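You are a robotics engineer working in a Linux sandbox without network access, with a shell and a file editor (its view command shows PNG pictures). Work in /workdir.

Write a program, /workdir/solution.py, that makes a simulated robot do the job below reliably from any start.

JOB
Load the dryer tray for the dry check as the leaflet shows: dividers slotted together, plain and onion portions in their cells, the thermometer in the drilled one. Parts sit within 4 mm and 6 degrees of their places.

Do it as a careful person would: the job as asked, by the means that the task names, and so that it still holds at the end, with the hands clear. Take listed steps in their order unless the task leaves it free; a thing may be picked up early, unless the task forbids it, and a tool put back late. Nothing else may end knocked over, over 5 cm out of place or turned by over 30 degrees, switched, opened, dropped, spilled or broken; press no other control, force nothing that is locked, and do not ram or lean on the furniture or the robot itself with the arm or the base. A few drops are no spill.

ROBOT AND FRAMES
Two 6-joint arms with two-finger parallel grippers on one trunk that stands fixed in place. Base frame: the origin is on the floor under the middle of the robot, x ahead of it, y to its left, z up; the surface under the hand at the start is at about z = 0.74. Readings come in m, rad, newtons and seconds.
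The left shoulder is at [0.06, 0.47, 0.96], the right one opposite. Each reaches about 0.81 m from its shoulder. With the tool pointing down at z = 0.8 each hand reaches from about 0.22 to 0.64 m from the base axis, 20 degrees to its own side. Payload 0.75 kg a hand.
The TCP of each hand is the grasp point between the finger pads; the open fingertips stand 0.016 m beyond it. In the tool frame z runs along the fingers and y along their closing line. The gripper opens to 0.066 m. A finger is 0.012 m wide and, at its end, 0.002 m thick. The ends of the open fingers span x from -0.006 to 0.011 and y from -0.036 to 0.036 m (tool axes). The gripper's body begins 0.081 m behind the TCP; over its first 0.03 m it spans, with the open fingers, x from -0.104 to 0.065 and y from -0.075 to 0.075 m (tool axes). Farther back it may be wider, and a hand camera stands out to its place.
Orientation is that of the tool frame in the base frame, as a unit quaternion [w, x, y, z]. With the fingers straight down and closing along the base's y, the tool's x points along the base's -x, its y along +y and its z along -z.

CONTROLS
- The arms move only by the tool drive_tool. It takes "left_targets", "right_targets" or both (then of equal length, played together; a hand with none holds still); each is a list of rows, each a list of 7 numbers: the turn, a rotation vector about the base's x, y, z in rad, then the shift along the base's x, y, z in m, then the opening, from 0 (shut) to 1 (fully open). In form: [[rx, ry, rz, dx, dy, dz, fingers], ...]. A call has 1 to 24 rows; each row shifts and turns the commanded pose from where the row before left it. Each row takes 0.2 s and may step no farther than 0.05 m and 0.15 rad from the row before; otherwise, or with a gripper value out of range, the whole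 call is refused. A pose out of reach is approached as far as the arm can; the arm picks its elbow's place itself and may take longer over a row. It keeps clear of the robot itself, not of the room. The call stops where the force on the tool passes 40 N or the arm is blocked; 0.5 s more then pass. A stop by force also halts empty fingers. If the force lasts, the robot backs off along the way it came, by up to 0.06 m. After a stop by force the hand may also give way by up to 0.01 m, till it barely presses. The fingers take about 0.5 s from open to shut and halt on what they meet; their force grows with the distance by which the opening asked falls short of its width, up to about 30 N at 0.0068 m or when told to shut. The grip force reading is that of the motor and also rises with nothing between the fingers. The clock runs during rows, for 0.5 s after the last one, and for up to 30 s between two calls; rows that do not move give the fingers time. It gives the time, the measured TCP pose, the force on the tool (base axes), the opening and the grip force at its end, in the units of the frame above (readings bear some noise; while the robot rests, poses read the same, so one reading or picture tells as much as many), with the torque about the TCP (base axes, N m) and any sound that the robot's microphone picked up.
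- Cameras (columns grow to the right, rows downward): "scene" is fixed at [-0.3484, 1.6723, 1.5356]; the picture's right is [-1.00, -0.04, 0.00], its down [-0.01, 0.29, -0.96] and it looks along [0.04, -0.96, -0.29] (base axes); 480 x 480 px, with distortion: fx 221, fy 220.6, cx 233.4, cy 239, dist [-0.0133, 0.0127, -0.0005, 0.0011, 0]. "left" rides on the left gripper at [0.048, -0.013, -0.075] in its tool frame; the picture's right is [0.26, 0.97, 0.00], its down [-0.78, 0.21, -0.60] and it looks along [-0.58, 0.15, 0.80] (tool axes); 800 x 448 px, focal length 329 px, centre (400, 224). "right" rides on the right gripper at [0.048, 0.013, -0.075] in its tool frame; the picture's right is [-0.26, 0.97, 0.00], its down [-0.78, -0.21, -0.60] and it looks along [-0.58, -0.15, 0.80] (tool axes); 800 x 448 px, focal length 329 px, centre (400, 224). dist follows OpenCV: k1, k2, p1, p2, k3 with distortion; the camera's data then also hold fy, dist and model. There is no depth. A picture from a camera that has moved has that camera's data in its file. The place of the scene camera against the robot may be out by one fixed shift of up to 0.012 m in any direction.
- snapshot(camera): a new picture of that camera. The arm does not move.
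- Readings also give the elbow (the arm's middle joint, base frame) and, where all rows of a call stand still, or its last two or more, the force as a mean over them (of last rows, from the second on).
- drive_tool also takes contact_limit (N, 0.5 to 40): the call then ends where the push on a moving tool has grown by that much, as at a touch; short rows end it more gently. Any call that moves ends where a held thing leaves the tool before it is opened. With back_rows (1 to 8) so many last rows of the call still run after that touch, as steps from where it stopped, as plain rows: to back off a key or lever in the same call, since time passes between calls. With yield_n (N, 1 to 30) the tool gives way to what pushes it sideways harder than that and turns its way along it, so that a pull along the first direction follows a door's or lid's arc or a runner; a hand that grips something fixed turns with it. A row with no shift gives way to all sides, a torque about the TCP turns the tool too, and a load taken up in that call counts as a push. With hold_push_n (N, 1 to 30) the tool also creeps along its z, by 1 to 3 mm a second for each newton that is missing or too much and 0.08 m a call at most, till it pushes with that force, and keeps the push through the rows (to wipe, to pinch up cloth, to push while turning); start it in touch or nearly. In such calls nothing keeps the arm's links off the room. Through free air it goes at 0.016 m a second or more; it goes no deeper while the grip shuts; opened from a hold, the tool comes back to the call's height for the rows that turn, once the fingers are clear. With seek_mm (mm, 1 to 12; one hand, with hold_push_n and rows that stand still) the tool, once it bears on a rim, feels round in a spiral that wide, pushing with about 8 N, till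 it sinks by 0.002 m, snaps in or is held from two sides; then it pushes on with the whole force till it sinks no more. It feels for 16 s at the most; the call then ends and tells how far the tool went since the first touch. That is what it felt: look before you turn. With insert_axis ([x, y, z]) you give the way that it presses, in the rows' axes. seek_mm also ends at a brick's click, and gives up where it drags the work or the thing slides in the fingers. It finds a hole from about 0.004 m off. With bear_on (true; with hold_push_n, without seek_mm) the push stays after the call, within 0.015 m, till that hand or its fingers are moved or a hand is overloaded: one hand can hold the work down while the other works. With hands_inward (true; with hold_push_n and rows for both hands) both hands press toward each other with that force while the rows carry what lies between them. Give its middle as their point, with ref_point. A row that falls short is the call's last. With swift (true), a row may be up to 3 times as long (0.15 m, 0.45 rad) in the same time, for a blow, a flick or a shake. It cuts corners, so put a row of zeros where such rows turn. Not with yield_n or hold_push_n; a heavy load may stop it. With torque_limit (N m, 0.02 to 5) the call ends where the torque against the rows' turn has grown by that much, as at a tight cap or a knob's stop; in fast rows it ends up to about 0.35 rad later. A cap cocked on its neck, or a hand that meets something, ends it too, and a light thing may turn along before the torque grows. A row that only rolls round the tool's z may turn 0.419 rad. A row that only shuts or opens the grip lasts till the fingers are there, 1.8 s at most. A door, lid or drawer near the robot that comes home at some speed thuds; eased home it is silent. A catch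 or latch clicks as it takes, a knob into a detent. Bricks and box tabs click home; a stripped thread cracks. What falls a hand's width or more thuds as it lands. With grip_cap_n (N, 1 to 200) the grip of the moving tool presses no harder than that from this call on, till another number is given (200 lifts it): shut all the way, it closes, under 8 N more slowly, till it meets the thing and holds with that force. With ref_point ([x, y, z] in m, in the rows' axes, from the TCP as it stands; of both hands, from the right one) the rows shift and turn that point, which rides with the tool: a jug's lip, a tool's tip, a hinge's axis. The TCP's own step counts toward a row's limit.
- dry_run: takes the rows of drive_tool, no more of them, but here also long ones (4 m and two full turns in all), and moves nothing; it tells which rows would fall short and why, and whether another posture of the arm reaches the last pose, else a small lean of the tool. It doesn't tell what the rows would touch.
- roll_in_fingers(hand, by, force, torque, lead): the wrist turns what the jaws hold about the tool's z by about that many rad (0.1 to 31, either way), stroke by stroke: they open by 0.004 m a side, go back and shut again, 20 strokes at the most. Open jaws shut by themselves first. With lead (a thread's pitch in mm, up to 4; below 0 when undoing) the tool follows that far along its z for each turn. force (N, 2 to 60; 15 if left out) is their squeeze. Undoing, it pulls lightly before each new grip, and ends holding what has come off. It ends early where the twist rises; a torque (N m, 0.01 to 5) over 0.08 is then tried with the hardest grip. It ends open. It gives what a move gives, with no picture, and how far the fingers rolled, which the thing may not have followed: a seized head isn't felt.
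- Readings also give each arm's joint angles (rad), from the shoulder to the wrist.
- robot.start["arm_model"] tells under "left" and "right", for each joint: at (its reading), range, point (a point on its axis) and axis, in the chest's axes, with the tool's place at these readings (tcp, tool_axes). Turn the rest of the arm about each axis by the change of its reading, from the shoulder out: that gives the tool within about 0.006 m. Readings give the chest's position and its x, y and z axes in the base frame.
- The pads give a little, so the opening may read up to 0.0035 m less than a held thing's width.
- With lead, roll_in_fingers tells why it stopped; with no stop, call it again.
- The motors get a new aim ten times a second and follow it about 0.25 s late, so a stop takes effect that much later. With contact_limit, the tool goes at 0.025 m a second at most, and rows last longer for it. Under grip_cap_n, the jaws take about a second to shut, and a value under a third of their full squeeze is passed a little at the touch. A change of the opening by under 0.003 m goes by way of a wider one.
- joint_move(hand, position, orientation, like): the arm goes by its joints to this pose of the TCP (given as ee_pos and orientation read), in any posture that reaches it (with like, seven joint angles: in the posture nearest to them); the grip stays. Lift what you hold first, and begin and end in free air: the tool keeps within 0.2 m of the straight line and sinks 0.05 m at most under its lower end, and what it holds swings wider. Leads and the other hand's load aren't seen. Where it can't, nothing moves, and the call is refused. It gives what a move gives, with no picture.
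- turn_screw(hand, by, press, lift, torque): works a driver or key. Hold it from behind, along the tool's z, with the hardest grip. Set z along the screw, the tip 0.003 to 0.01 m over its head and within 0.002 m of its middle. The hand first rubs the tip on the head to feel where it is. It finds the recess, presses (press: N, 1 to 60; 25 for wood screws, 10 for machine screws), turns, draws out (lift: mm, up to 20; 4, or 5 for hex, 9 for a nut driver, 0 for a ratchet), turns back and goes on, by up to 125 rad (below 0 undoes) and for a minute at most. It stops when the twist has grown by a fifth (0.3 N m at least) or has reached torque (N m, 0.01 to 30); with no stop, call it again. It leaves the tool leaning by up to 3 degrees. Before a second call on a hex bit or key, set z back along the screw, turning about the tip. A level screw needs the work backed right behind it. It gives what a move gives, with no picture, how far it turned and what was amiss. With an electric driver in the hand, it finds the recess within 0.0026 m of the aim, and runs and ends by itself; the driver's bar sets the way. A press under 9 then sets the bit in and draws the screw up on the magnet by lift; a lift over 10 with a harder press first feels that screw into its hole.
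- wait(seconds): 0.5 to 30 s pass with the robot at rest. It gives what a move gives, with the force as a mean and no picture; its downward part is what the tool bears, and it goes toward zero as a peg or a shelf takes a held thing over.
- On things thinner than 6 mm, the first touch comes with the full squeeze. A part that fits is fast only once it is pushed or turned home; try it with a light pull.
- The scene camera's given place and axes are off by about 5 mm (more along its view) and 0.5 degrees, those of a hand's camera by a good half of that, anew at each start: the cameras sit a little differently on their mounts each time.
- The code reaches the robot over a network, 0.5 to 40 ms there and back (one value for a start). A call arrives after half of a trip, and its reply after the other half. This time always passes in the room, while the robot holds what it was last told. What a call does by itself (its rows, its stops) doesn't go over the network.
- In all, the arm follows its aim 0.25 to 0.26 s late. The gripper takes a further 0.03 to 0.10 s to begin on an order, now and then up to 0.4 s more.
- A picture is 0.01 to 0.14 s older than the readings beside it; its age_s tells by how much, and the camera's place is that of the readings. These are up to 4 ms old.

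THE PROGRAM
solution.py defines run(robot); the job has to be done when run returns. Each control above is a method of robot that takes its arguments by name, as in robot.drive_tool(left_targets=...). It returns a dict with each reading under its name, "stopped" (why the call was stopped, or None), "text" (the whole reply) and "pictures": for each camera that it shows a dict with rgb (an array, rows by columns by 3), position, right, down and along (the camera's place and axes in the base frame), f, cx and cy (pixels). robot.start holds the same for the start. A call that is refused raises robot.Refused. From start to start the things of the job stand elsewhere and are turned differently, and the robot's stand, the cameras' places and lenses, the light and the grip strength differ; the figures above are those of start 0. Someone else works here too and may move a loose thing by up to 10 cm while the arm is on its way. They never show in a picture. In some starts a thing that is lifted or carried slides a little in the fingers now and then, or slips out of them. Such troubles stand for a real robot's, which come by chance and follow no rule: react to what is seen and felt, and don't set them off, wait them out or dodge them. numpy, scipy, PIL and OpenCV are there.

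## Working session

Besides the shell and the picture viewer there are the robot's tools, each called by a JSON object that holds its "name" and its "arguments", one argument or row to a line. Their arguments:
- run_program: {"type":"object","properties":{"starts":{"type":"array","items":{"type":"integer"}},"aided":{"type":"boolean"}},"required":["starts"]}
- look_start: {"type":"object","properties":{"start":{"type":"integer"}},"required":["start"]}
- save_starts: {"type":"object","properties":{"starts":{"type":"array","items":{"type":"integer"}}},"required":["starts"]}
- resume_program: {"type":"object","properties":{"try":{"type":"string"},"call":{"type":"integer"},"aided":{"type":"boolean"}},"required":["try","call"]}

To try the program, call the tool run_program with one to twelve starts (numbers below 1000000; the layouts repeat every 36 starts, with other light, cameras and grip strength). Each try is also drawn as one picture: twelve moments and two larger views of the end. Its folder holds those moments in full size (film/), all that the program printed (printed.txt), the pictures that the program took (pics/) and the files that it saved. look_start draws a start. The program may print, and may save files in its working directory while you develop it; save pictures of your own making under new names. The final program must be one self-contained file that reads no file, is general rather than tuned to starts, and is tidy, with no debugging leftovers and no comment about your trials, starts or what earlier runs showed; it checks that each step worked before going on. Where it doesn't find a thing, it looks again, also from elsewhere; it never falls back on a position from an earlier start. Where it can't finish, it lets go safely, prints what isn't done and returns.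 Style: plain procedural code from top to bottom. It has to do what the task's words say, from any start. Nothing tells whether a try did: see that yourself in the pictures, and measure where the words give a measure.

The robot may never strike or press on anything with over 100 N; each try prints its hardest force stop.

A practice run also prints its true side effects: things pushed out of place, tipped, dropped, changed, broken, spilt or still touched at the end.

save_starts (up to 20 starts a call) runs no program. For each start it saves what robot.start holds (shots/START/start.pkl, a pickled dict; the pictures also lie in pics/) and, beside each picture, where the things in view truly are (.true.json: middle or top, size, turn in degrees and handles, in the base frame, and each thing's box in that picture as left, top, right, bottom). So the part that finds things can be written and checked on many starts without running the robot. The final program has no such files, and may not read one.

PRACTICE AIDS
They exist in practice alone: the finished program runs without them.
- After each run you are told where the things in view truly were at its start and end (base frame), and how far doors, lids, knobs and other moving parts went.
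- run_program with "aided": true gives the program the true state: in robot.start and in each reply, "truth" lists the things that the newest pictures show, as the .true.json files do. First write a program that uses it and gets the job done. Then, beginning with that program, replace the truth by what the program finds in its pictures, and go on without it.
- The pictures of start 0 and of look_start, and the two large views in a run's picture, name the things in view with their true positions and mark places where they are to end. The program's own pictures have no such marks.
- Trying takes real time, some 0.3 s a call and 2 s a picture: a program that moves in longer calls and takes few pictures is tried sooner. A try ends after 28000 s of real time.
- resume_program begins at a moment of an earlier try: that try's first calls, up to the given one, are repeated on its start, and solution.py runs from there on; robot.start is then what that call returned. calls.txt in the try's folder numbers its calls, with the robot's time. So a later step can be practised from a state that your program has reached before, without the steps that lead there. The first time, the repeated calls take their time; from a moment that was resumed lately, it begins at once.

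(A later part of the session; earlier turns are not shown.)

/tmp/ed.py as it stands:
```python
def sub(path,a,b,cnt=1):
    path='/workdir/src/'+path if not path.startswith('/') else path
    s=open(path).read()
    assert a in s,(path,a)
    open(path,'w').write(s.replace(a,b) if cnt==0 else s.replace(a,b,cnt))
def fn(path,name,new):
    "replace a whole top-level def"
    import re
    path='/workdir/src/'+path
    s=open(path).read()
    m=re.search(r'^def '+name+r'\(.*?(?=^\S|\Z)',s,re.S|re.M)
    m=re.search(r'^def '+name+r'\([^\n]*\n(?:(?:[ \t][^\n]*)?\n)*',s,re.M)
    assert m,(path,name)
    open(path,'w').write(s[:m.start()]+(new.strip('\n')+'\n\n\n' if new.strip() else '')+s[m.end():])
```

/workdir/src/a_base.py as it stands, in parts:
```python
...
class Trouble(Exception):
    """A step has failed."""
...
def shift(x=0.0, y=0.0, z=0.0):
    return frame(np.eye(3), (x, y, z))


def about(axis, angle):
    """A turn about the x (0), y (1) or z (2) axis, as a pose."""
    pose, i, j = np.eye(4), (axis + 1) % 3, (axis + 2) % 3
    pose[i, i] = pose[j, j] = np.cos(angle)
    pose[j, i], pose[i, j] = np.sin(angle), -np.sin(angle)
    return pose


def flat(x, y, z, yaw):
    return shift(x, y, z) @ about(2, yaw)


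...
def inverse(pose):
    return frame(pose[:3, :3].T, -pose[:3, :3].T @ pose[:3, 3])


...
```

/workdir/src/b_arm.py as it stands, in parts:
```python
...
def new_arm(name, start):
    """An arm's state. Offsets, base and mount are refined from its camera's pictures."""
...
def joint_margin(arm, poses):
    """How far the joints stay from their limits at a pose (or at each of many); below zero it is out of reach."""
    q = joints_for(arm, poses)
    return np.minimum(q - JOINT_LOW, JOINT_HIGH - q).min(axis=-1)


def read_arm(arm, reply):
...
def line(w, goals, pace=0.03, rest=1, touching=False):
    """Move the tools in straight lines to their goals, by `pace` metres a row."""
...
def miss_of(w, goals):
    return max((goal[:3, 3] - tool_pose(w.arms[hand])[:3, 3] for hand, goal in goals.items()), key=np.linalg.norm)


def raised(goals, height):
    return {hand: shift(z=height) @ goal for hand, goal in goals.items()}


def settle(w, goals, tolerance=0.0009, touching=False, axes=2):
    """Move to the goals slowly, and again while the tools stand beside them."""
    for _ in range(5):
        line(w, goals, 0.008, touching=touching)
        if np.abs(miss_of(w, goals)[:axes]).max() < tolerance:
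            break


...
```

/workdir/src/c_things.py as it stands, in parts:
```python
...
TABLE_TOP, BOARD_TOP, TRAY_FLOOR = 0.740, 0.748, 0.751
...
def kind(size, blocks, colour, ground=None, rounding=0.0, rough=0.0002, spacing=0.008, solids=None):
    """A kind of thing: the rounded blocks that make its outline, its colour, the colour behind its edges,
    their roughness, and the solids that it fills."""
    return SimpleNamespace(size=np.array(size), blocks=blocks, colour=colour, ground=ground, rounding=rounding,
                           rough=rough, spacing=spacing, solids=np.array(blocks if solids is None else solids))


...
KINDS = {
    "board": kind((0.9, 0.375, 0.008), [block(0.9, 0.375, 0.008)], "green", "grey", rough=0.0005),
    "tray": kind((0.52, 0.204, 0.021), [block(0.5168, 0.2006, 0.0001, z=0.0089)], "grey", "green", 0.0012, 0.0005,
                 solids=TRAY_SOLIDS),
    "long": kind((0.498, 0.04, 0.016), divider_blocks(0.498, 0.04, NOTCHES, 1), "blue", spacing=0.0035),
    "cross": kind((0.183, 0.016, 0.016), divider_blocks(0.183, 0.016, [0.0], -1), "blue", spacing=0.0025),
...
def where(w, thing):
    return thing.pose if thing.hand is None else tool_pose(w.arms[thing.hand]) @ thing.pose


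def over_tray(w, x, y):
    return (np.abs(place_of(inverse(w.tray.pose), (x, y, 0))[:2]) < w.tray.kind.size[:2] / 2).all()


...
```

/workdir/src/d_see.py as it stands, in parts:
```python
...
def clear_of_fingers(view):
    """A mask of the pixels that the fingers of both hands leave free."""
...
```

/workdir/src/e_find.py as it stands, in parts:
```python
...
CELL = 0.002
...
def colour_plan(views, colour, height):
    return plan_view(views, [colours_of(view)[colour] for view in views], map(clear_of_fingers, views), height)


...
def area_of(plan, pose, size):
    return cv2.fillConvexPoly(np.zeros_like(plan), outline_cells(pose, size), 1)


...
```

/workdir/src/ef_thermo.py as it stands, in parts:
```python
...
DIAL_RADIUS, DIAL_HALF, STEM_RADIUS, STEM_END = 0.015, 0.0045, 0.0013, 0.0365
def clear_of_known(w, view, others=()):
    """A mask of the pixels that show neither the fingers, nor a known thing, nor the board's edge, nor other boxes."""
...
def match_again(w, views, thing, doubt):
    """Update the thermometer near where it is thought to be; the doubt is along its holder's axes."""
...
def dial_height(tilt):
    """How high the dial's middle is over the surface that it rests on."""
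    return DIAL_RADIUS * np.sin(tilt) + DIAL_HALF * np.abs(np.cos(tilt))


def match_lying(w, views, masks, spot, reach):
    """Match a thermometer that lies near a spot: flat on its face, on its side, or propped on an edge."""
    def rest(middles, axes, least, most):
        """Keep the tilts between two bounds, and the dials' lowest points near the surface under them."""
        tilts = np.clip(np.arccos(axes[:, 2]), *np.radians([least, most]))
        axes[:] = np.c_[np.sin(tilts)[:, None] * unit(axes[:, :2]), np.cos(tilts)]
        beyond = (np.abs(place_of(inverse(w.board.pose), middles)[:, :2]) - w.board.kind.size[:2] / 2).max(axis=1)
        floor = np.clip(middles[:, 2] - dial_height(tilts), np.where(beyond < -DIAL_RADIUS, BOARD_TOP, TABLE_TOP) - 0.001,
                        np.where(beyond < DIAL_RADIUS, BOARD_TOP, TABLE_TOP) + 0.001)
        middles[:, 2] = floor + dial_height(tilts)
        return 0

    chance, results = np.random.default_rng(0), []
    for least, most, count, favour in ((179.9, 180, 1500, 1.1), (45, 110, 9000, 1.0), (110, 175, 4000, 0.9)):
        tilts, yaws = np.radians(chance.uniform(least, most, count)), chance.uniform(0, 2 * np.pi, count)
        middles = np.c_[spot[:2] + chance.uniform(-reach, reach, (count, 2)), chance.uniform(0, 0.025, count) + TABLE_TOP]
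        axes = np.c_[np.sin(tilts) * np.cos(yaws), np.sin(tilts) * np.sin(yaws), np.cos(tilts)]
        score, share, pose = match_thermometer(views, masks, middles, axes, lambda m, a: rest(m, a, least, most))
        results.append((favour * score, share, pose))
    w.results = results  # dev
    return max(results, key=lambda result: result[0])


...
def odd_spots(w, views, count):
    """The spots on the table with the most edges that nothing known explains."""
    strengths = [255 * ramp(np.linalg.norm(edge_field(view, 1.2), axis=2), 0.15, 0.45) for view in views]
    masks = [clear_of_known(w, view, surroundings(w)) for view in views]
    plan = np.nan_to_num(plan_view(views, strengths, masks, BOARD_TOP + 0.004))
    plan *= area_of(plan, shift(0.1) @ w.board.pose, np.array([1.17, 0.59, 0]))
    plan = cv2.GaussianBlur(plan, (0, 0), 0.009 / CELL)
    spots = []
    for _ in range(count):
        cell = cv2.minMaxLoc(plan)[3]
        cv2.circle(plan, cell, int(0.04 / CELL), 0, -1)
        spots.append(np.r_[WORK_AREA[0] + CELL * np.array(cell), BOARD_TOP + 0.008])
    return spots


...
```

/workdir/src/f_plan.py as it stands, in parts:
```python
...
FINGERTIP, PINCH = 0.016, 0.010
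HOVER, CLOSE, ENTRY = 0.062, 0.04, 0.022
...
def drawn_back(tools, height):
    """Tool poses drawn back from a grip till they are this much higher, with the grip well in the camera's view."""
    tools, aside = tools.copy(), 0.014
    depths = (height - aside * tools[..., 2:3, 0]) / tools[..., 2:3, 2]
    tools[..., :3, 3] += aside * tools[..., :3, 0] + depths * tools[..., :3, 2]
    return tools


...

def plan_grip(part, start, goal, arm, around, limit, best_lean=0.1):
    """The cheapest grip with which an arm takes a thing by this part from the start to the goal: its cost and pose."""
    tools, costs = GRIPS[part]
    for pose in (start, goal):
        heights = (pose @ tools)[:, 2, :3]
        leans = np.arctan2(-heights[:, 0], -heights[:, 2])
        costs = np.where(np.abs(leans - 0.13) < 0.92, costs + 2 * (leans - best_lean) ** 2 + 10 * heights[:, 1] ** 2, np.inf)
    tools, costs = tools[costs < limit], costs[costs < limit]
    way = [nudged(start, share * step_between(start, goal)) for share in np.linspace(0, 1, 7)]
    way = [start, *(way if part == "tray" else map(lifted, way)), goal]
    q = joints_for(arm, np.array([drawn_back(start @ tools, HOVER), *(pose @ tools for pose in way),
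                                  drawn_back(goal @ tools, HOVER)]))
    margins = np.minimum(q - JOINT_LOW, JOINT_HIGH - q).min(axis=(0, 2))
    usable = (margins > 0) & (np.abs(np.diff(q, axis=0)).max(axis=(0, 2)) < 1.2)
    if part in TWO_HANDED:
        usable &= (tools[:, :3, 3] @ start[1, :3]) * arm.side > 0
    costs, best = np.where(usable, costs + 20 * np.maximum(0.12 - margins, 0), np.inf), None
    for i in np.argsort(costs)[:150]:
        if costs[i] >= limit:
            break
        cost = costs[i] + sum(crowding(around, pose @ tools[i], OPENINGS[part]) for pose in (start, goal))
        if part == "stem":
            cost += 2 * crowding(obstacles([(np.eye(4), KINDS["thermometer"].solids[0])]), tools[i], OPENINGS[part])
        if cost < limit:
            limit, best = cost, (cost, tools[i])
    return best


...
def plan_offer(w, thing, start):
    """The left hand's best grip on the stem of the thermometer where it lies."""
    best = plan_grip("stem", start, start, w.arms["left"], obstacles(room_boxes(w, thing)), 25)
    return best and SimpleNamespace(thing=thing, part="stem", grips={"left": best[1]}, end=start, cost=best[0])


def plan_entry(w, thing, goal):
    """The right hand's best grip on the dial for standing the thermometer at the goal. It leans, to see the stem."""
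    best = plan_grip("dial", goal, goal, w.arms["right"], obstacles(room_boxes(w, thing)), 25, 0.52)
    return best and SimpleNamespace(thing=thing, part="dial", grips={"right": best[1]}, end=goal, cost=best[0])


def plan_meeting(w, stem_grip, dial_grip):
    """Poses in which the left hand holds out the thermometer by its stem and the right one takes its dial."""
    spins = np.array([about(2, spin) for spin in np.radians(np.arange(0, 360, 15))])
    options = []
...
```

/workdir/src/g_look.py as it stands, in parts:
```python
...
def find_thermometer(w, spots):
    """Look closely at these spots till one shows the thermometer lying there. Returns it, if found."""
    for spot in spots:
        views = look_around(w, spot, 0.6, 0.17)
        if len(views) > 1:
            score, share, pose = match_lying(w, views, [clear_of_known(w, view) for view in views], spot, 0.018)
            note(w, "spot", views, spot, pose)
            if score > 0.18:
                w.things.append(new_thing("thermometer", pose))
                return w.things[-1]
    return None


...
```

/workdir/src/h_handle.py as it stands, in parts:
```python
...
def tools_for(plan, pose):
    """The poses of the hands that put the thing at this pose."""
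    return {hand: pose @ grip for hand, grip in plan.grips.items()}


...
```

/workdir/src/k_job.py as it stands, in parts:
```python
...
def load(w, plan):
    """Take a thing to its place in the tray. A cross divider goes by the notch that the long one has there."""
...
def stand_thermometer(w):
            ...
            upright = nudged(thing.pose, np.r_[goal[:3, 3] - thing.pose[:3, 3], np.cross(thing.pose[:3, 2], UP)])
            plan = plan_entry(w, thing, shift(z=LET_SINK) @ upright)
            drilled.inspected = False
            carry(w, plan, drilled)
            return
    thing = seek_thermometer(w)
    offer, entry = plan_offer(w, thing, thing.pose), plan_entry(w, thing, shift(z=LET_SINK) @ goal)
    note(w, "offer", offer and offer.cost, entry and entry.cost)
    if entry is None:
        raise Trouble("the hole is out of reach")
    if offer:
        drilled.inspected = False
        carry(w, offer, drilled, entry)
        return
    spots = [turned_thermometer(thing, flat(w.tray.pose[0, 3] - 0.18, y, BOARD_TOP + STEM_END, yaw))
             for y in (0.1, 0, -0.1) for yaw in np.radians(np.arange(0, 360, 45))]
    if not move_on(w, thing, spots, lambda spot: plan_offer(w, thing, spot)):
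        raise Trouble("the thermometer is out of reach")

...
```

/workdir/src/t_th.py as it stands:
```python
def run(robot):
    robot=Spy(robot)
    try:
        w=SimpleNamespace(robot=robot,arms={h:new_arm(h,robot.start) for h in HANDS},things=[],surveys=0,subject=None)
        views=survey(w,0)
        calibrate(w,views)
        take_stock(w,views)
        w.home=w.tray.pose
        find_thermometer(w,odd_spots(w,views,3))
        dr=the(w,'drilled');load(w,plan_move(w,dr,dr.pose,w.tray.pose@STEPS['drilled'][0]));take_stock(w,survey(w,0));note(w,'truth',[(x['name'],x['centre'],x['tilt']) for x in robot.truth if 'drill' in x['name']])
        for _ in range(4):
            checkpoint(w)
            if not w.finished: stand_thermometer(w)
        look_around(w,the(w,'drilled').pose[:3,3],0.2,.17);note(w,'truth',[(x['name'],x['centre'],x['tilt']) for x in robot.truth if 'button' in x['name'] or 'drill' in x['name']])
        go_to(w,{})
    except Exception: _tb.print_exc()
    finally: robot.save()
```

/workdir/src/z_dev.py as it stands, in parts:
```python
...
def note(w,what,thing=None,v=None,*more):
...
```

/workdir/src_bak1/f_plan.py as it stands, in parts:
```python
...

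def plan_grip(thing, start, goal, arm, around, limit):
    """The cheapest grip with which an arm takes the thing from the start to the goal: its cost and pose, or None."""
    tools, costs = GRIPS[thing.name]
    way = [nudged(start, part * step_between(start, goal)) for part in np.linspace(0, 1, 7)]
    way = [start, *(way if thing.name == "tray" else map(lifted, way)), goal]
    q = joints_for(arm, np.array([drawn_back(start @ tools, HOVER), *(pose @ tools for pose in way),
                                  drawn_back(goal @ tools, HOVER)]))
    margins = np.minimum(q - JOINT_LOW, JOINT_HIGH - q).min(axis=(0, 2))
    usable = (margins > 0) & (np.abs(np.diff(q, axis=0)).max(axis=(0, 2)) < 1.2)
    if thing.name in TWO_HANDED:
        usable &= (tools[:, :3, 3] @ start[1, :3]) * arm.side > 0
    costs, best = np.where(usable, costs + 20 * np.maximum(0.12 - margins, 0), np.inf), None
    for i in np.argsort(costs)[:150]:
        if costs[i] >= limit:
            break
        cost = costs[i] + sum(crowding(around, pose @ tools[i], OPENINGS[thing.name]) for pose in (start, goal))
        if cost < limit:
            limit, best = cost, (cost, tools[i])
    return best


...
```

```bash
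cd /workdir && export OMP_NUM_THREADS=1 && python - <<'E'
from ed import *
fn('f_plan.py','plan_entry','''
def plan_entry(w, thing, goal):
    """The right hand's grip on the dial for standing the thermometer at the goal. It leans, to see the stem."""
    for heading in np.radians([10, 25, -5, 40, -20]):
        tool = flat(*goal[:3, 3], heading) @ about(1, np.pi - 0.52) @ shift(z=0.008 - FINGERTIP)
        if joint_margin(w.arms["right"], np.array([tool, drawn_back(tool, HOVER)])).min() > 0.05:
            return SimpleNamespace(thing=thing, part="dial", grips={"right": inverse(goal) @ tool}, end=goal, cost=0)
    raise Trouble("the hole is out of reach")
''')
sub('f_plan.py','around, limit, best_lean=0.1):','around, limit):')
sub('f_plan.py','(leans - best_lean)','(leans - 0.1)')
sub('k_job.py','''    if entry is None:
        raise Trouble("the hole is out of reach")
''','')
# a thermometer on the loaded tray
sub('ef_thermo.py','''        floor = np.clip(middles[:, 2] - dial_height(tilts), np.where(beyond < -DIAL_RADIUS, BOARD_TOP, TABLE_TOP) - 0.001,
                        np.where(beyond < DIAL_RADIUS, BOARD_TOP, TABLE_TOP) + 0.001)
''','''        floor = np.clip(middles[:, 2] - dial_height(tilts), np.where(beyond < -DIAL_RADIUS, BOARD_TOP, TABLE_TOP) - 0.001,
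                        np.where(beyond < DIAL_RADIUS, BOARD_TOP, TABLE_TOP) + 0.001 + heap)
''')
sub('ef_thermo.py','''    chance, results = np.random.default_rng(0), []
''','''    chance, results, heap = np.random.default_rng(0), [], 0.025 * over_tray(w, *spot[:2])
''')
sub('ef_thermo.py','''        middles = np.c_[spot[:2] + chance.uniform(-reach, reach, (count, 2)), chance.uniform(0, 0.025, count) + TABLE_TOP]
''','''        middles = spot + chance.uniform((-reach, -reach, -0.016), (reach, reach, 0.009 + heap), (count, 3))
''')
sub('ef_thermo.py','''    plan = cv2.GaussianBlur(plan, (0, 0), 0.009 / CELL)
''','''    covered = np.nan_to_num(1 - colour_plan(views, "brown", TRAY_FLOOR + 0.024))
    for thing in w.things:
        if thing.name == "portion" and thing.in_tray:
            plan += covered * area_of(plan, thing.pose, thing.kind.size - 0.012)
    plan = cv2.GaussianBlur(plan, (0, 0), 0.009 / CELL)
''')
sub('ef_thermo.py','"""The spots on the table with the most edges that nothing known explains."""','"""The spots with the most edges that nothing known explains, or where something covers a loaded portion."""')
sub('g_look.py','''            score, share, pose = match_lying(w, views, [clear_of_known(w, view) for view in views], spot, 0.018)
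            note(w, "spot", views, spot, pose)
            if score > 0.18:
''','''            on_tray = over_tray(w, *spot[:2])
            masks = [clear_of_fingers(view) if on_tray else clear_of_known(w, view) for view in views]
            score, share, pose = match_lying(w, views, masks, spot, 0.018)
            note(w, "spot", views, spot, pose)
            if score > (0.27 if on_tray else 0.18):
''')
E
./build.sh t_th.py
```

```text
(no output)
```

{"name": "run_program", "arguments": {
  "starts": [4,30,25,33],
  "aided": true
}}

```text
start 4: the program ran to its end; ended at 183 s after 95 calls; force stops 0; side effects: none; picture: runs/024_start4/film.png
truly, at the start (base frame, m): dryer tray middle [0.578, 0.02, 0.758], turned -90.0 degrees; long divider middle [0.43, 0.02, 0.756], turned -90.0 degrees; cross divider middle [0.347, 0.135, 0.756], turned -90.0 degrees; cross divider middle [0.348, -0.095, 0.756], turned -90.0 degrees; cross divider middle [0.387, 0.135, 0.756], turned -90.0 degrees; cross divider middle [0.388, -0.095, 0.756], turned -90.0 degrees; plain beef portion middle [0.405, 0.335, 0.759], turned 4.0 degrees; plain beef portion middle [0.382, 0.517, 0.755], turned -53.0 degrees; plain beef portion middle [0.53, 0.335, 0.759], turned -2.0 degrees; plain beef portion middle [0.605, 0.485, 0.757], turned 44.0 degrees; onion beef portion middle [0.458, -0.487, 0.751], turned 28.0 degrees; onion beef portion middle [0.342, -0.447, 0.757], turned -96.0 degrees; onion beef portion middle [0.348, -0.254, 0.759], turned -13.0 degrees; onion beef portion middle [0.472, -0.316, 0.759], turned -54.0 degrees; onion beef portion middle [0.619, -0.489, 0.751], turned 20.0 degrees; drilled onion portion middle [0.626, -0.385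, 0.759], turned -2.0 degrees
truly, at the end (base frame, m): dryer tray middle [0.578, 0.02, 0.758], turned -90.0 degrees; long divider middle [0.43, 0.02, 0.756], turned -90.0 degrees; cross divider middle [0.347, 0.135, 0.756], turned -90.0 degrees; cross divider middle [0.387, 0.135, 0.756], turned -90.0 degrees; plain beef portion middle [0.405, 0.335, 0.759], turned 4.0 degrees; plain beef portion middle [0.382, 0.517, 0.755], turned -53.0 degrees; plain beef portion middle [0.53, 0.335, 0.759], turned -2.0 degrees; plain beef portion middle [0.605, 0.485, 0.757], turned 44.0 degrees; onion beef portion middle [0.458, -0.487, 0.751], turned 28.0 degrees; onion beef portion middle [0.342, -0.447, 0.757], turned -96.0 degrees; onion beef portion middle [0.348, -0.254, 0.759], turned -13.0 degrees; onion beef portion middle [0.472, -0.316, 0.759], turned -54.0 degrees; onion beef portion middle [0.619, -0.489, 0.751], turned 20.0 degrees; drilled onion portion middle [0.532, -0.176, 0.762], turned 90.0 degrees; button thermometer middle [0.745, 0.474, 0.76], turned -54.0 degrees; thermometer stand middle [0.635, 0.38, 0.758], turned -90.0 degrees
Traceback (most recent call last):
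  File "solution.py", line 1888, in run
    if not w.finished: stand_thermometer(w)
                       ~~~~~~~~~~~~~~~~~^^^
  File "solution.py", line 1773, in stand_thermometer
    carry(w, offer, drilled, entry)
    ~~~~~^^^^^^^^^^^^^^^^^^^^^^^^^^
  File "solution.py", line 1548, in carry
    take_hold(w, plan)
    ~~~~~~~~~^^^^^^^^^
  File "solution.py", line 1405, in take_hold
    raise Trouble(f"the fingers are held up on their way to the {thing.name}")
<run_path>.Trouble: the fingers are held up on their way to the thermometer
calls 95 pictures 50 real s 433 cpu 111

start 30: the program ran to its end; ended at 254 s after 136 calls; force stops 0; side effects: bt spine is still touched; picture: runs/024_start30/film.png
truly, at the start (base frame, m): dryer tray middle [0.529, 0.02, 0.758], turned -90.0 degrees; long divider middle [0.381, 0.02, 0.756], turned -90.0 degrees; cross divider middle [0.298, 0.135, 0.756], turned -90.0 degrees; cross divider middle [0.338, 0.135, 0.756], turned -90.0 degrees; cross divider middle [0.336, -0.084, 0.756], turned -89.0 degrees; plain beef portion middle [0.306, 0.332, 0.759], turned -174.0 degrees; plain beef portion middle [0.313, 0.476, 0.758], turned -11.0 degrees; plain beef portion middle [0.481, 0.335, 0.759], turned -2.0 degrees; plain beef portion middle [0.45, 0.444, 0.759], turned 159.0 degrees; onion beef portion middle [0.381, -0.495, 0.751], turned 90.0 degrees; onion beef portion middle [0.336, -0.385, 0.759], turned -4.0 degrees; onion beef portion middle [0.456, -0.295, 0.759], turned -5.0 degrees; onion beef portion middle [0.456, -0.385, 0.759], turned 2.0 degrees; onion beef portion middle [0.576, -0.295, 0.759], turned 3.0 degrees; drilled onion portion middle [0.579, -0.415, 0.759], turned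 131.0 degrees; button thermometer middle [0.674, 0.321, 0.749], turned 78.0 degrees
truly, at the end (base frame, m): dryer tray middle [0.529, 0.02, 0.758], turned -90.0 degrees; long divider middle [0.381, 0.02, 0.756], turned -90.0 degrees; cross divider middle [0.298, 0.135, 0.756], turned -90.0 degrees; cross divider middle [0.298, -0.095, 0.756], turned -90.0 degrees; cross divider middle [0.337, 0.135, 0.756], turned -90.0 degrees; cross divider middle [0.336, -0.084, 0.756], turned -89.0 degrees; plain beef portion middle [0.313, 0.476, 0.758], turned -11.0 degrees; plain beef portion middle [0.481, 0.335, 0.759], turned -2.0 degrees; plain beef portion middle [0.45, 0.444, 0.759], turned 159.0 degrees; onion beef portion middle [0.381, -0.495, 0.751], turned 90.0 degrees; onion beef portion middle [0.336, -0.385, 0.759], turned -4.0 degrees; onion beef portion middle [0.456, -0.295, 0.759], turned -5.0 degrees; onion beef portion middle [0.456, -0.385, 0.759], turned 2.0 degrees; onion beef portion middle [0.576, -0.295, 0.759], turned 3.0 degrees; drilled onion portion middle [0.482, -0.176, 0.762], turned 90.0 degrees; button thermometer middle [0.365, 0.115, 0.757], turned 167.0 degrees
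Traceback (most recent call last):
  File "solution.py", line 1888, in run
    if not w.finished: stand_thermometer(w)
                       ~~~~~~~~~~~~~~~~~^^^
  File "solution.py", line 1773, in stand_thermometer
    carry(w, offer, drilled, entry)
    ~~~~~^^^^^^^^^^^^^^^^^^^^^^^^^^
  File "solution.py", line 1548, in carry
    take_hold(w, plan)
    ~~~~~~~~~^^^^^^^^^
  File "solution.py", line 1405, in take_hold
    raise Trouble(f"the fingers are held up on their way to the {thing.name}")
<run_path>.Trouble: the fingers are held up on their way to the thermometer
calls 136 pictures 57 real s 477 cpu 118

start 25: the program ran to its end; ended at 248 s after 130 calls; force stops 1, the hardest at 40 N; side effects: none; picture: runs/024_start25/film.png
truly, at the start (base frame, m): dryer tray middle [0.529, -0.03, 0.758], turned -90.0 degrees; long divider middle [0.381, -0.03, 0.756], turned -90.0 degrees; cross divider middle [0.297, 0.085, 0.756], turned -90.0 degrees; cross divider middle [0.337, 0.085, 0.756], turned -90.0 degrees; cross divider middle [0.338, -0.145, 0.756], turned -90.0 degrees; plain beef portion middle [0.355, 0.285, 0.759], turned 4.0 degrees; plain beef portion middle [0.488, 0.285, 0.759], turned -14.0 degrees; plain beef portion middle [0.623, 0.412, 0.759], turned -158.0 degrees; plain beef portion middle [0.48, 0.399, 0.759], turned -4.0 degrees; onion beef portion middle [0.336, -0.345, 0.759], turned 3.0 degrees; onion beef portion middle [0.336, -0.435, 0.759], turned -4.0 degrees; onion beef portion middle [0.447, -0.426, 0.759], turned 88.0 degrees; onion beef portion middle [0.333, -0.538, 0.751], turned 10.0 degrees; onion beef portion middle [0.514, -0.564, 0.751], turned -3.0 degrees; drilled onion portion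 middle [0.592, -0.396, 0.759], turned 145.0 degrees; button thermometer middle [0.397, 0.435, 0.764], turned 169.0 degrees
truly, at the end (base frame, m): dryer tray middle [0.529, -0.03, 0.758], turned -90.0 degrees; long divider middle [0.381, -0.03, 0.756], turned -90.0 degrees; cross divider middle [0.287, -0.16, 0.756], turned 83.0 degrees; plain beef portion middle [0.355, 0.285, 0.759], turned 4.0 degrees; plain beef portion middle [0.488, 0.285, 0.759], turned -14.0 degrees; plain beef portion middle [0.623, 0.412, 0.759], turned -158.0 degrees; plain beef portion middle [0.48, 0.399, 0.759], turned -4.0 degrees; onion beef portion middle [0.336, -0.345, 0.759], turned 3.0 degrees; onion beef portion middle [0.336, -0.435, 0.759], turned -4.0 degrees; onion beef portion middle [0.447, -0.426, 0.759], turned 88.0 degrees; onion beef portion middle [0.333, -0.538, 0.751], turned 10.0 degrees; onion beef portion middle [0.514, -0.564, 0.751], turned -3.0 degrees; drilled onion portion middle [0.482, -0.227, 0.762], turned 90.0 degrees; button thermometer middle [0.483, -0.228, 0.775], turned -53.0 degrees; green board middle [0.453, -0.03, 0.744], turned -90.0 degrees; red t-shirt middle [0.79, -0.07, 0.779]
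Traceback (most recent call last):
  File "solution.py", line 1888, in run
    if not w.finished: stand_thermometer(w)
                       ~~~~~~~~~~~~~~~~~^^^
  File "solution.py", line 1757, in stand_thermometer
    refit(w, look_around(w, goal[:3, 3], 1.0, 0.17), thing, PLACED)
             ~~~~~~~~~~~^^^^^^^^^^^^^^^^^^^^^^^^^^^
  File "solution.py", line 1207, in look_around
    go_to(w, {arm.name: tool})
    ~~~~~^^^^^^^^^^^^^^^^^^^^^
  File "solution.py", line 1186, in go_to
    travel(w, goals)
    ~~~~~~^^^^^^^^^^
  File "solution.py", line 275, in travel
    follow(w, paths, rest=2)
    ~~~~~~^^^^^^^^^^^^^^^^^^
  File "solution.py", line 211, in follow
    drive(w, split_long({hand: rows_for(w.arms[hand], commands + commands[-1:] * rest, w.arms[hand].fingers)
    ~~~~~^^^^^^^^^^^^^^^^^^^^^^^^^^^^^^^^^^^^^^^^^^^^^^^^^^^^^^^^^^^^^^^^^^^^^^^^^^^^^^^^^^^^^^^^^^^^^^^^^^^
  File "solution.py", line 205, in drive
    raise Trouble("a move was stopped: " + reply["stopped"])
<run_path>.Trouble: a move was stopped: stopped in row 3 (left hand): the force on the tool passed its limit at 40 N (the readings are from after the stop); the commanded pose is now the measured one
calls 130 pictures 58 real s 476 cpu 114

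start 33: the program ran to its end; ended at 85 s after 40 calls; force stops 0; side effects: none; picture: runs/024_start33/film.png
truly, at the start (base frame, m): dryer tray middle [0.579, -0.03, 0.758], turned -90.0 degrees; long divider middle [0.431, -0.03, 0.756], turned -90.0 degrees; cross divider middle [0.347, 0.085, 0.756], turned -90.0 degrees; cross divider middle [0.348, -0.145, 0.756], turned -90.0 degrees; cross divider middle [0.387, 0.085, 0.756], turned -90.0 degrees; cross divider middle [0.388, -0.145, 0.756], turned -90.0 degrees; plain beef portion middle [0.345, 0.249, 0.759], turned -176.0 degrees; plain beef portion middle [0.369, 0.438, 0.757], turned 40.0 degrees; plain beef portion middle [0.53, 0.285, 0.759], turned -2.0 degrees; plain beef portion middle [0.538, 0.395, 0.759], turned -95.0 degrees; onion beef portion middle [0.386, -0.345, 0.759], turned 3.0 degrees; onion beef portion middle [0.414, -0.475, 0.759], turned -109.0 degrees; onion beef portion middle [0.506, -0.345, 0.759], turned -5.0 degrees; onion beef portion middle [0.644, -0.377, 0.759], turned 114.0 degrees; drilled onion portion middle [0.634, -0.537, 0.751], turned 2.0 degrees; button thermometer middle [0.721, 0.333, 0.76], turned -151.0 degrees
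truly, at the end (base frame, m): dryer tray middle [0.579, -0.03, 0.758], turned -90.0 degrees; long divider middle [0.431, -0.03, 0.756], turned -90.0 degrees; cross divider middle [0.347, 0.085, 0.756], turned -90.0 degrees; cross divider middle [0.348, -0.145, 0.756], turned -90.0 degrees; cross divider middle [0.387, 0.085, 0.756], turned -90.0 degrees; cross divider middle [0.388, -0.145, 0.756], turned -90.0 degrees; plain beef portion middle [0.345, 0.249, 0.759], turned -176.0 degrees; plain beef portion middle [0.369, 0.438, 0.757], turned 40.0 degrees; plain beef portion middle [0.53, 0.285, 0.759], turned -2.0 degrees; plain beef portion middle [0.538, 0.395, 0.759], turned -95.0 degrees; onion beef portion middle [0.386, -0.345, 0.759], turned 3.0 degrees; onion beef portion middle [0.506, -0.345, 0.759], turned -5.0 degrees; onion beef portion middle [0.644, -0.377, 0.759], turned 114.0 degrees; drilled onion portion middle [0.549, -0.577, 0.751], turned 4.0 degrees; button thermometer middle [0.721, 0.333, 0.76], turned -151.0 degrees; tray leaflet middle [0.818, -0.407, 0.873], turned -86.0 degrees
Traceback (most recent call last):
  File "solution.py", line 1885, in run
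    dr=the(w,'drilled');load(w,plan_move(w,dr,dr.pose,w.tray.pose@STEPS['drilled'][0]));take_stock(w,survey(w,0));note(w,'truth',[(x['name'],x['centre'],x['tilt']) for x in robot.truth if 'drill' in x['name']])
                        ~~~~^^^^^^^^^^^^^^^^^^^^^^^^^^^^^^^^^^^^^^^^^^^^^^^^^^^^^^^^^^^
  File "solution.py", line 1711, in load
    carry(w, plan, w.tray)
    ~~~~~^^^^^^^^^^^^^^^^^
  File "solution.py", line 1548, in carry
    take_hold(w, plan)
    ~~~~~~~~~^^^^^^^^^
  File "solution.py", line 1389, in take_hold
    raise Trouble(f"the {thing.name} is not where it was")
<run_path>.Trouble: the portion is not where it was
calls 40 pictures 24 real s 328 cpu 87
```

```bash
cd /workdir && for r in 4 30 25 33; do echo "--- $r"; grep -v -E "checkpoint|aslant|level|found (portion|cross|long)|down|shut|before" runs/024_start$r/notes.txt | cut -c1-170; done
```

```text
--- 4
37 spot 750.0 478.0 756.0 -> 751.5 475.0 745.5 tilt 180 0.31/0.31 0.12/0.14 0.26/0.32 ([0.745, 0.474, 0.76], 180)
47 held portion 0.8 -0.3 -1.5 0.1 0.7 0.0 seen 0.87/0.87 n62 | true 196 -46 35 y180 t0 est-true 0.6 -0.3 0.6 y0.1
48 entry portion -0.3 0.4 1.1 
49 lower portion -0.6 0.2 -1.7 
53 placed portion 0.7 0.6 -0.4 -0.0 -0.0 -0.2 seen 0.92/0.93 n94 | true 196 -46 4 y180 t0 est-true 0.2 -0.1 -0.9 y-0.2
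83 truth [('drilled onion portion', [0.532, -0.176, 0.762], 0)] 
90 spot 751.5 475.0 756.0 -> 751.5 474.6 745.5 tilt 180 0.31/0.31 0.12/0.15 0.26/0.32 ([0.745, 0.474, 0.76], 180)
90 offer 1.5381970056213206 0
--- 30
37 spot 660.0 318.0 756.0 -> 660.1 324.6 756.5 tilt 65 0.14/0.14 0.29/0.41 0.18/0.24 ([0.674, 0.321, 0.749], 66)
50 held portion 0.6 -0.3 -1.0 0.1 0.2 -0.1 seen 0.91/0.93 n59 | true 197 -48 35 y180 t0 est-true -0.1 0.5 -0.5 y0.1
54 entry portion 0.6 0.3 2.6 
55 lower portion -0.7 -0.8 -4.0 
59 placed portion 0.7 0.9 -0.2 -0.0 -0.0 0.2 seen 0.94/0.97 n84 | true 196 -47 4 y180 t0 est-true -0.1 0.9 -0.7 y0.2
89 truth [('drilled onion portion', [0.482, -0.176, 0.762], 0)] 
96 spot 660.1 324.6 756.0 -> 659.8 324.6 756.6 tilt 68 0.15/0.15 0.28/0.38 0.18/0.25 ([0.674, 0.321, 0.749], 66)
96 offer  0
106 held thermo -4.6 0.7 4.1 0.4 -1.6 0.3 seen 0.56 at 346.1 106.0 791.7 tilt 70.5 ([0.353, 0.118, 0.786], 67)
108 entry thermometer 0.6 0.2 1.3 
109 lower thermometer -3.6 1.0 -6.2 
111 held thermo 0.0 0.0 0.1 0.0 0.2 0.0 seen 0.55 at 346.4 97.4 797.8 tilt 68.1 ([0.354, 0.109, 0.792], 64)
116 entry thermometer -0.0 2.7 -2.3 
117 lower thermometer -4.6 -0.7 -4.1 
121 placed thermo 4.7 2.8 4.1 -0.4 -0.5 0.3
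128 spot 350.2 102.8 756.0 -> 361.6 99.4 764.5 tilt 65 0.10/0.17 0.38/0.59 0.16/0.31 ([0.365, 0.115, 0.757], 66)
128 offer 18.064421170899728 0
--- 25
37 spot 396.0 438.0 756.0 -> 393.7 431.9 751.1 tilt 158 0.17/0.22 0.11/0.13 0.23/0.40 ([0.397, 0.435, 0.764], 159)
50 held portion 0.2 -0.3 -1.1 0.1 0.3 -0.1 seen 0.91/0.93 n59 | true 198 -48 34 y180 t0 est-true -0.6 0.5 0.5 y-0.3
51 entry portion -0.5 0.1 -0.7 
52 lower portion -0.1 0.3 -0.9 
56 placed portion -0.1 -0.3 -0.2 -0.0 -0.0 -0.2 seen 0.94/0.97 n84 | true 197 -47 4 y180 t0 est-true 0.1 0.1 -0.7 y-0.2
86 truth [('drilled onion portion', [0.482, -0.227, 0.762], 0)] 
93 spot 393.7 431.9 756.0 -> 393.5 431.9 750.8 tilt 160 0.18/0.23 0.11/0.15 0.25/0.43 ([0.397, 0.435, 0.764], 159)
93 offer 0.0267367584257854 0
106 held thermo 2.3 0.4 4.5 -0.4 5.4 -0.1 seen 0.53 at 351.1 8.1 987.2 tilt 140.7
109 meet thermometer 0.5 -0.6 0.5 
115 held thermo -0.3 0.4 0.3 0.1 -0.9 -0.1 seen 0.56 at 350.8 7.3 988.7 tilt 139.7
122 hole [('right', '0.5 0.3'), ('left', '-0.9 0.3')] 
122 held thermo -1.8 -0.4 2.1 -0.2 0.2 0.1 seen 0.42 at 489.2 -223.2 823.3 tilt 0.3 ([0.486, -0.226, 0.806], 1)
123 entry thermometer 0.5 0.8 -0.7 
124 lower thermometer 0.3 -0.0 0.2 
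129 placed thermo -0.3 0.1 -0.2 -0.0 -0.0 0.1
--- 33
37 spot 718.0 340.0 756.0 -> 718.6 338.5 745.5 tilt 180 0.39/0.39 0.13/0.17 0.30/0.37 ([0.721, 0.333, 0.76], 180)
```

```bash
cd /workdir && export OMP_NUM_THREADS=1 && tail -4 runs/024_start4/notes.txt | cut -c1-150; tail -4 runs/024_start30/notes.txt | cut -c1-150; cat > jl.py <<'E'
import pickle,sys,glob,numpy as np,solution as S
np.set_printoptions(precision=1,suppress=True,linewidth=220)
# jl.py run hand first last : commanded and actual joint steps (mrad)
L=pickle.load(open(glob.glob(f'runs/{sys.argv[1]}*')[0]+'/log.pkl','rb'));h=sys.argv[2];a=S.new_arm(h,L[0][2]);last=None
for i in range(int(sys.argv[3])-3,int(sys.argv[4])+1):
    n,kw,r=L[i]
    if n!='drive_tool': continue
    S.read_arm(a,r)
    if last is not None and h+'_targets' in kw:
        R=np.array(kw[h+'_targets']);print(i,len(R),'cmd',R[:,3:6].sum(0)*1000,'moved',(np.array(r[h+'_ee_pos'])-lp)*1000,'dq',(a.q-last)*1000,'F',a.force,'tq',a.torques,'q',a.q)
    last=a.q;lp=np.array(r[h+'_ee_pos'])
E
python jl.py 024_start4 left 92 95
```

```text
90 spot 751.5 475.0 756.0 -> 751.5 474.6 745.5 tilt 180 0.31/0.31 0.12/0.15 0.26/0.32 ([0.745, 0.474, 0.76], 180)
90 offer 1.5381970056213206 0
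93 before thermo 1.8 0.1 -0.0 0.0 -0.0 0.0 seen 0.40 at 753.3 474.7 745.5 tilt 179.9 ([0.745, 0.474, 0.76], 180)
95 down thermometer -1.8 0.1 -5.8 
128 spot 350.2 102.8 756.0 -> 361.6 99.4 764.5 tilt 65 0.10/0.17 0.38/0.59 0.16/0.31 ([0.365, 0.115, 0.757], 66)
128 offer 18.064421170899728 0
132 before thermo 0.7 1.1 -0.1 0.1 1.2 2.5 seen 0.61 at 362.3 100.4 764.4 tilt 65.4 ([0.365, 0.115, 0.757], 66)
136 down thermometer -2.4 1.9 -13.0 
91 19 cmd [-46.5  41.7   5.7] moved [-45.2  39.5   7.5] dq [ -284.2  -419.4   773.2  1064.9  -746.8 -1810. ] F [4.3 0.2 5.1] tq [ 0.  -2.3 -2.  -0.1  0.3 -0.1] q [-0.1  0.7  1.5  0.3  0.4 -0.5]
92 6 cmd [ 24.8  -6.3 -17. ] moved [ 19.2  -3.6 -22.6] dq [   7.2   98.4 -102.4   -0.     0.3    7. ] F [-17.9  -0.3   5.5] tq [-0.2 -3.   1.5 -0.   0.4 -0.1] q [-0.   0.8  1.4  0.3  0.4 -0.5]
94 10 cmd [ 53.3  -5.9 -18.5] moved [ 54.5  -5.9 -20.8] dq [  19.5  226.  -377.6 -140.   134.4  159. ] F [-25.4  -0.8   3.7] tq [ 0.1 -1.8  2.   0.  -0.3  0. ] q [-0.   1.   1.   0.2  0.5 -0.3]
95 5 cmd [  0.6   3.9 -19. ] moved [  0.8   0.  -13.9] dq [ -2.4  28.3  -1.8  32.  -33.5 -39. ] F [-2.   0.3  3.9] tq [-0.2 -2.1 -0.8  0.   0.4  0. ] q [-0.   1.   1.   0.2  0.5 -0.3]
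```

```bash
cd /workdir && export OMP_NUM_THREADS=1 && cat > q7.py <<'E'
import pickle,glob,numpy as np,solution as S,sys
F=[f for f in sorted(glob.glob('runs/02[34]*/k_*_held.pkl')+glob.glob('runs/023*/k_*_found.pkl'))]
D=[]
for f in F:
    w,(t,views,T)=pickle.load(open(f,'rb'))
    if t.name=='thermometer':
        for x in w.things: x.kind=S.KINDS[x.name]
        D.append((f,w,t,views,t.pose))
D=[d for d in D if len(d[3])>1]
print([(d[0][5:24],len(d[3])) for d in D])
for R,H in((.015,.0045),(.0145,.0045),(.014,.0045),(.0145,.004),(.0145,.005),(.0148,.0055),(.0143,.0055)):
    S.DIAL_RADIUS,S.DIAL_HALF=R,H;o=[]
    for f,w,t,views,P in D:
        t.pose=P;S.match_again(w,views,t,S.HELD*(1,3,1,1,1,1) if t.hand else S.PLACED);o.append(t.seen)
    print(R,H,np.round(o,2),np.mean(o).round(3),flush=True)
E
python q7.py
```

```text
[('023_start25/k_57_he', 2), ('023_start25/k_69_he', 2), ('023_start25/k_86_fo', 3), ('023_start33/k_56_he', 2), ('023_start33/k_64_he', 2), ('023_start33/k_86_fo', 3), ('023_start4/k_58_hel', 2), ('023_start4/k_67_hel', 2), ('023_start4/k_86_fou', 3), ('024_start25/k_106_h', 2), ('024_start25/k_115_h', 2), ('024_start25/k_122_h', 2)]
0.015 0.0045 [0.6 0.6 0.4 0.4 0.5 0.5 0.3 0.5 0.4 0.5 0.6 0.4] 0.47
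0.0145 0.0045 [0.6 0.6 0.4 0.4 0.5 0.5 0.4 0.5 0.4 0.5 0.6 0.5] 0.487
0.014 0.0045 [0.6 0.6 0.4 0.4 0.5 0.4 0.4 0.5 0.4 0.5 0.6 0.4] 0.479
0.0145 0.004 [0.6 0.6 0.4 0.4 0.5 0.5 0.4 0.4 0.4 0.5 0.6 0.4] 0.469
0.0145 0.005 [0.6 0.5 0.4 0.4 0.5 0.5 0.3 0.5 0.4 0.6 0.6 0.4] 0.469
0.0148 0.0055 [0.6 0.5 0.3 0.3 0.4 0.4 0.3 0.4 0.4 0.5 0.6 0.4] 0.435
0.0143 0.0055 [0.6 0.5 0.4 0.4 0.5 0.4 0.4 0.4 0.4 0.5 0.6 0.4] 0.454
```

```bash
cd /workdir && export OMP_NUM_THREADS=1 && python - <<'E'
import pickle,glob,numpy as np,solution as S
from types import SimpleNamespace as NS
np.set_printoptions(precision=1,suppress=True,linewidth=220)
w,(t,views,T)=pickle.load(open('runs/024_start4/k_93_before.pkl','rb'))
L=pickle.load(open('runs/024_start4/log.pkl','rb'));n=[93]
def dt(**kw):
    n[0]+=1;print('rows match',np.abs(np.array(kw['left_targets'])[:,:6].sum(0)-np.array(L[n[0]][1]['left_targets'])[:,:6].sum(0)).max());return L[n[0]][2]
w.robot=NS(drive_tool=dt)
for x in w.things: x.kind=S.KINDS[x.name]
w0=pickle.load(open('runs/024_start4/k_90_spot.pkl','rb'))[0];P=max(w0.results,key=lambda r:r[0])[2]
plan=S.plan_offer(w,t,P);goals=S.tools_for(plan,t.pose)
ca=S.commands_along
def spy(arm,path):
    c,p=ca(arm,path);print('play',arm.play,'->',p,'q',arm.q*1000);print('path');print((np.array(path)-arm.q)*1000);print('cmd');print((np.array(c)-c[0])*1000);return c,p
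S.commands_along=spy
S.settle(w,S.raised(goals,S.ENTRY),0.0012);print(S.miss_of(w,S.raised(goals,S.ENTRY))*1000)
S.line(w,goals,0.008);print(S.miss_of(w,goals)*1000,w.arms['left'].q*1000)
E
```

```text
play [ 1.  1. -1. -1. -1.  1.] -> [ 1.  1. -1. -1.  1.  1.] q [ -44.1  781.4 1351.5  342.   375.4 -464. ]
path
[[   2.5   24.6  -40.1  -20.2   13.2   22.4]
 [   5.    49.8  -81.7  -39.6   27.4   44. ]
 [   7.4   75.7 -124.8  -58.2   42.6   64.7]
 [   9.7  102.3 -169.8  -76.    58.9   84.7]
 [  12.   129.9 -216.8  -93.1   76.5  103.9]
 [  14.2  158.6 -266.2 -109.5   95.5  122.4]
 [  16.4  188.5 -318.4 -125.2  116.   140.3]
 [  18.5  220.  -374.  -140.3  138.4  157.6]]
cmd
[[   0.     0.     0.     0.     0.     0. ]
 [   0.     0.     0.     0.     6.6    0. ]
 [   2.5   24.6  -40.1  -20.2   19.8   22.4]
 [   5.    49.8  -81.7  -39.6   34.    44. ]
 [   7.4   75.7 -124.8  -58.2   49.2   64.7]
 [   9.7  102.3 -169.8  -76.    65.5   84.7]
 [  12.   129.9 -216.8  -93.1   83.1  103.9]
 [  14.2  158.6 -266.2 -109.5  102.1  122.4]
 [  16.4  188.5 -318.4 -125.2  122.6  140.3]
 [  18.5  220.  -374.  -140.3  145.   157.6]]
rows match 0.0
[-0.7  0.5  2.1]
play [ 1.  1. -1. -1.  1.  1.] -> [-1.  1. -1.  1. -1. -1.] q [ -24.5 1007.3  973.8  201.9  509.8 -305. ]
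path
[[ -0.3  11.7  -0.1   5.7 -10.7  -7. ]
 [ -0.7  23.8  -0.8  11.6 -21.1 -14.1]
 [ -1.   36.2  -2.2  17.5 -31.1 -21.3]]
cmd
[[  0.    0.    0.    0.    0.    0. ]
 [  0.    0.    0.    4.   -6.6  -7.6]
 [  0.   11.7   0.    9.7 -17.3 -14.6]
 [  0.   23.8   0.   15.6 -27.7 -21.7]
 [ -6.6  36.2  -2.2  21.5 -37.7 -28.9]]
rows match 0.0
[-1.8  0.1 -5.8] [ -26.9 1035.6  972.1  233.9  476.3 -344. ]
```

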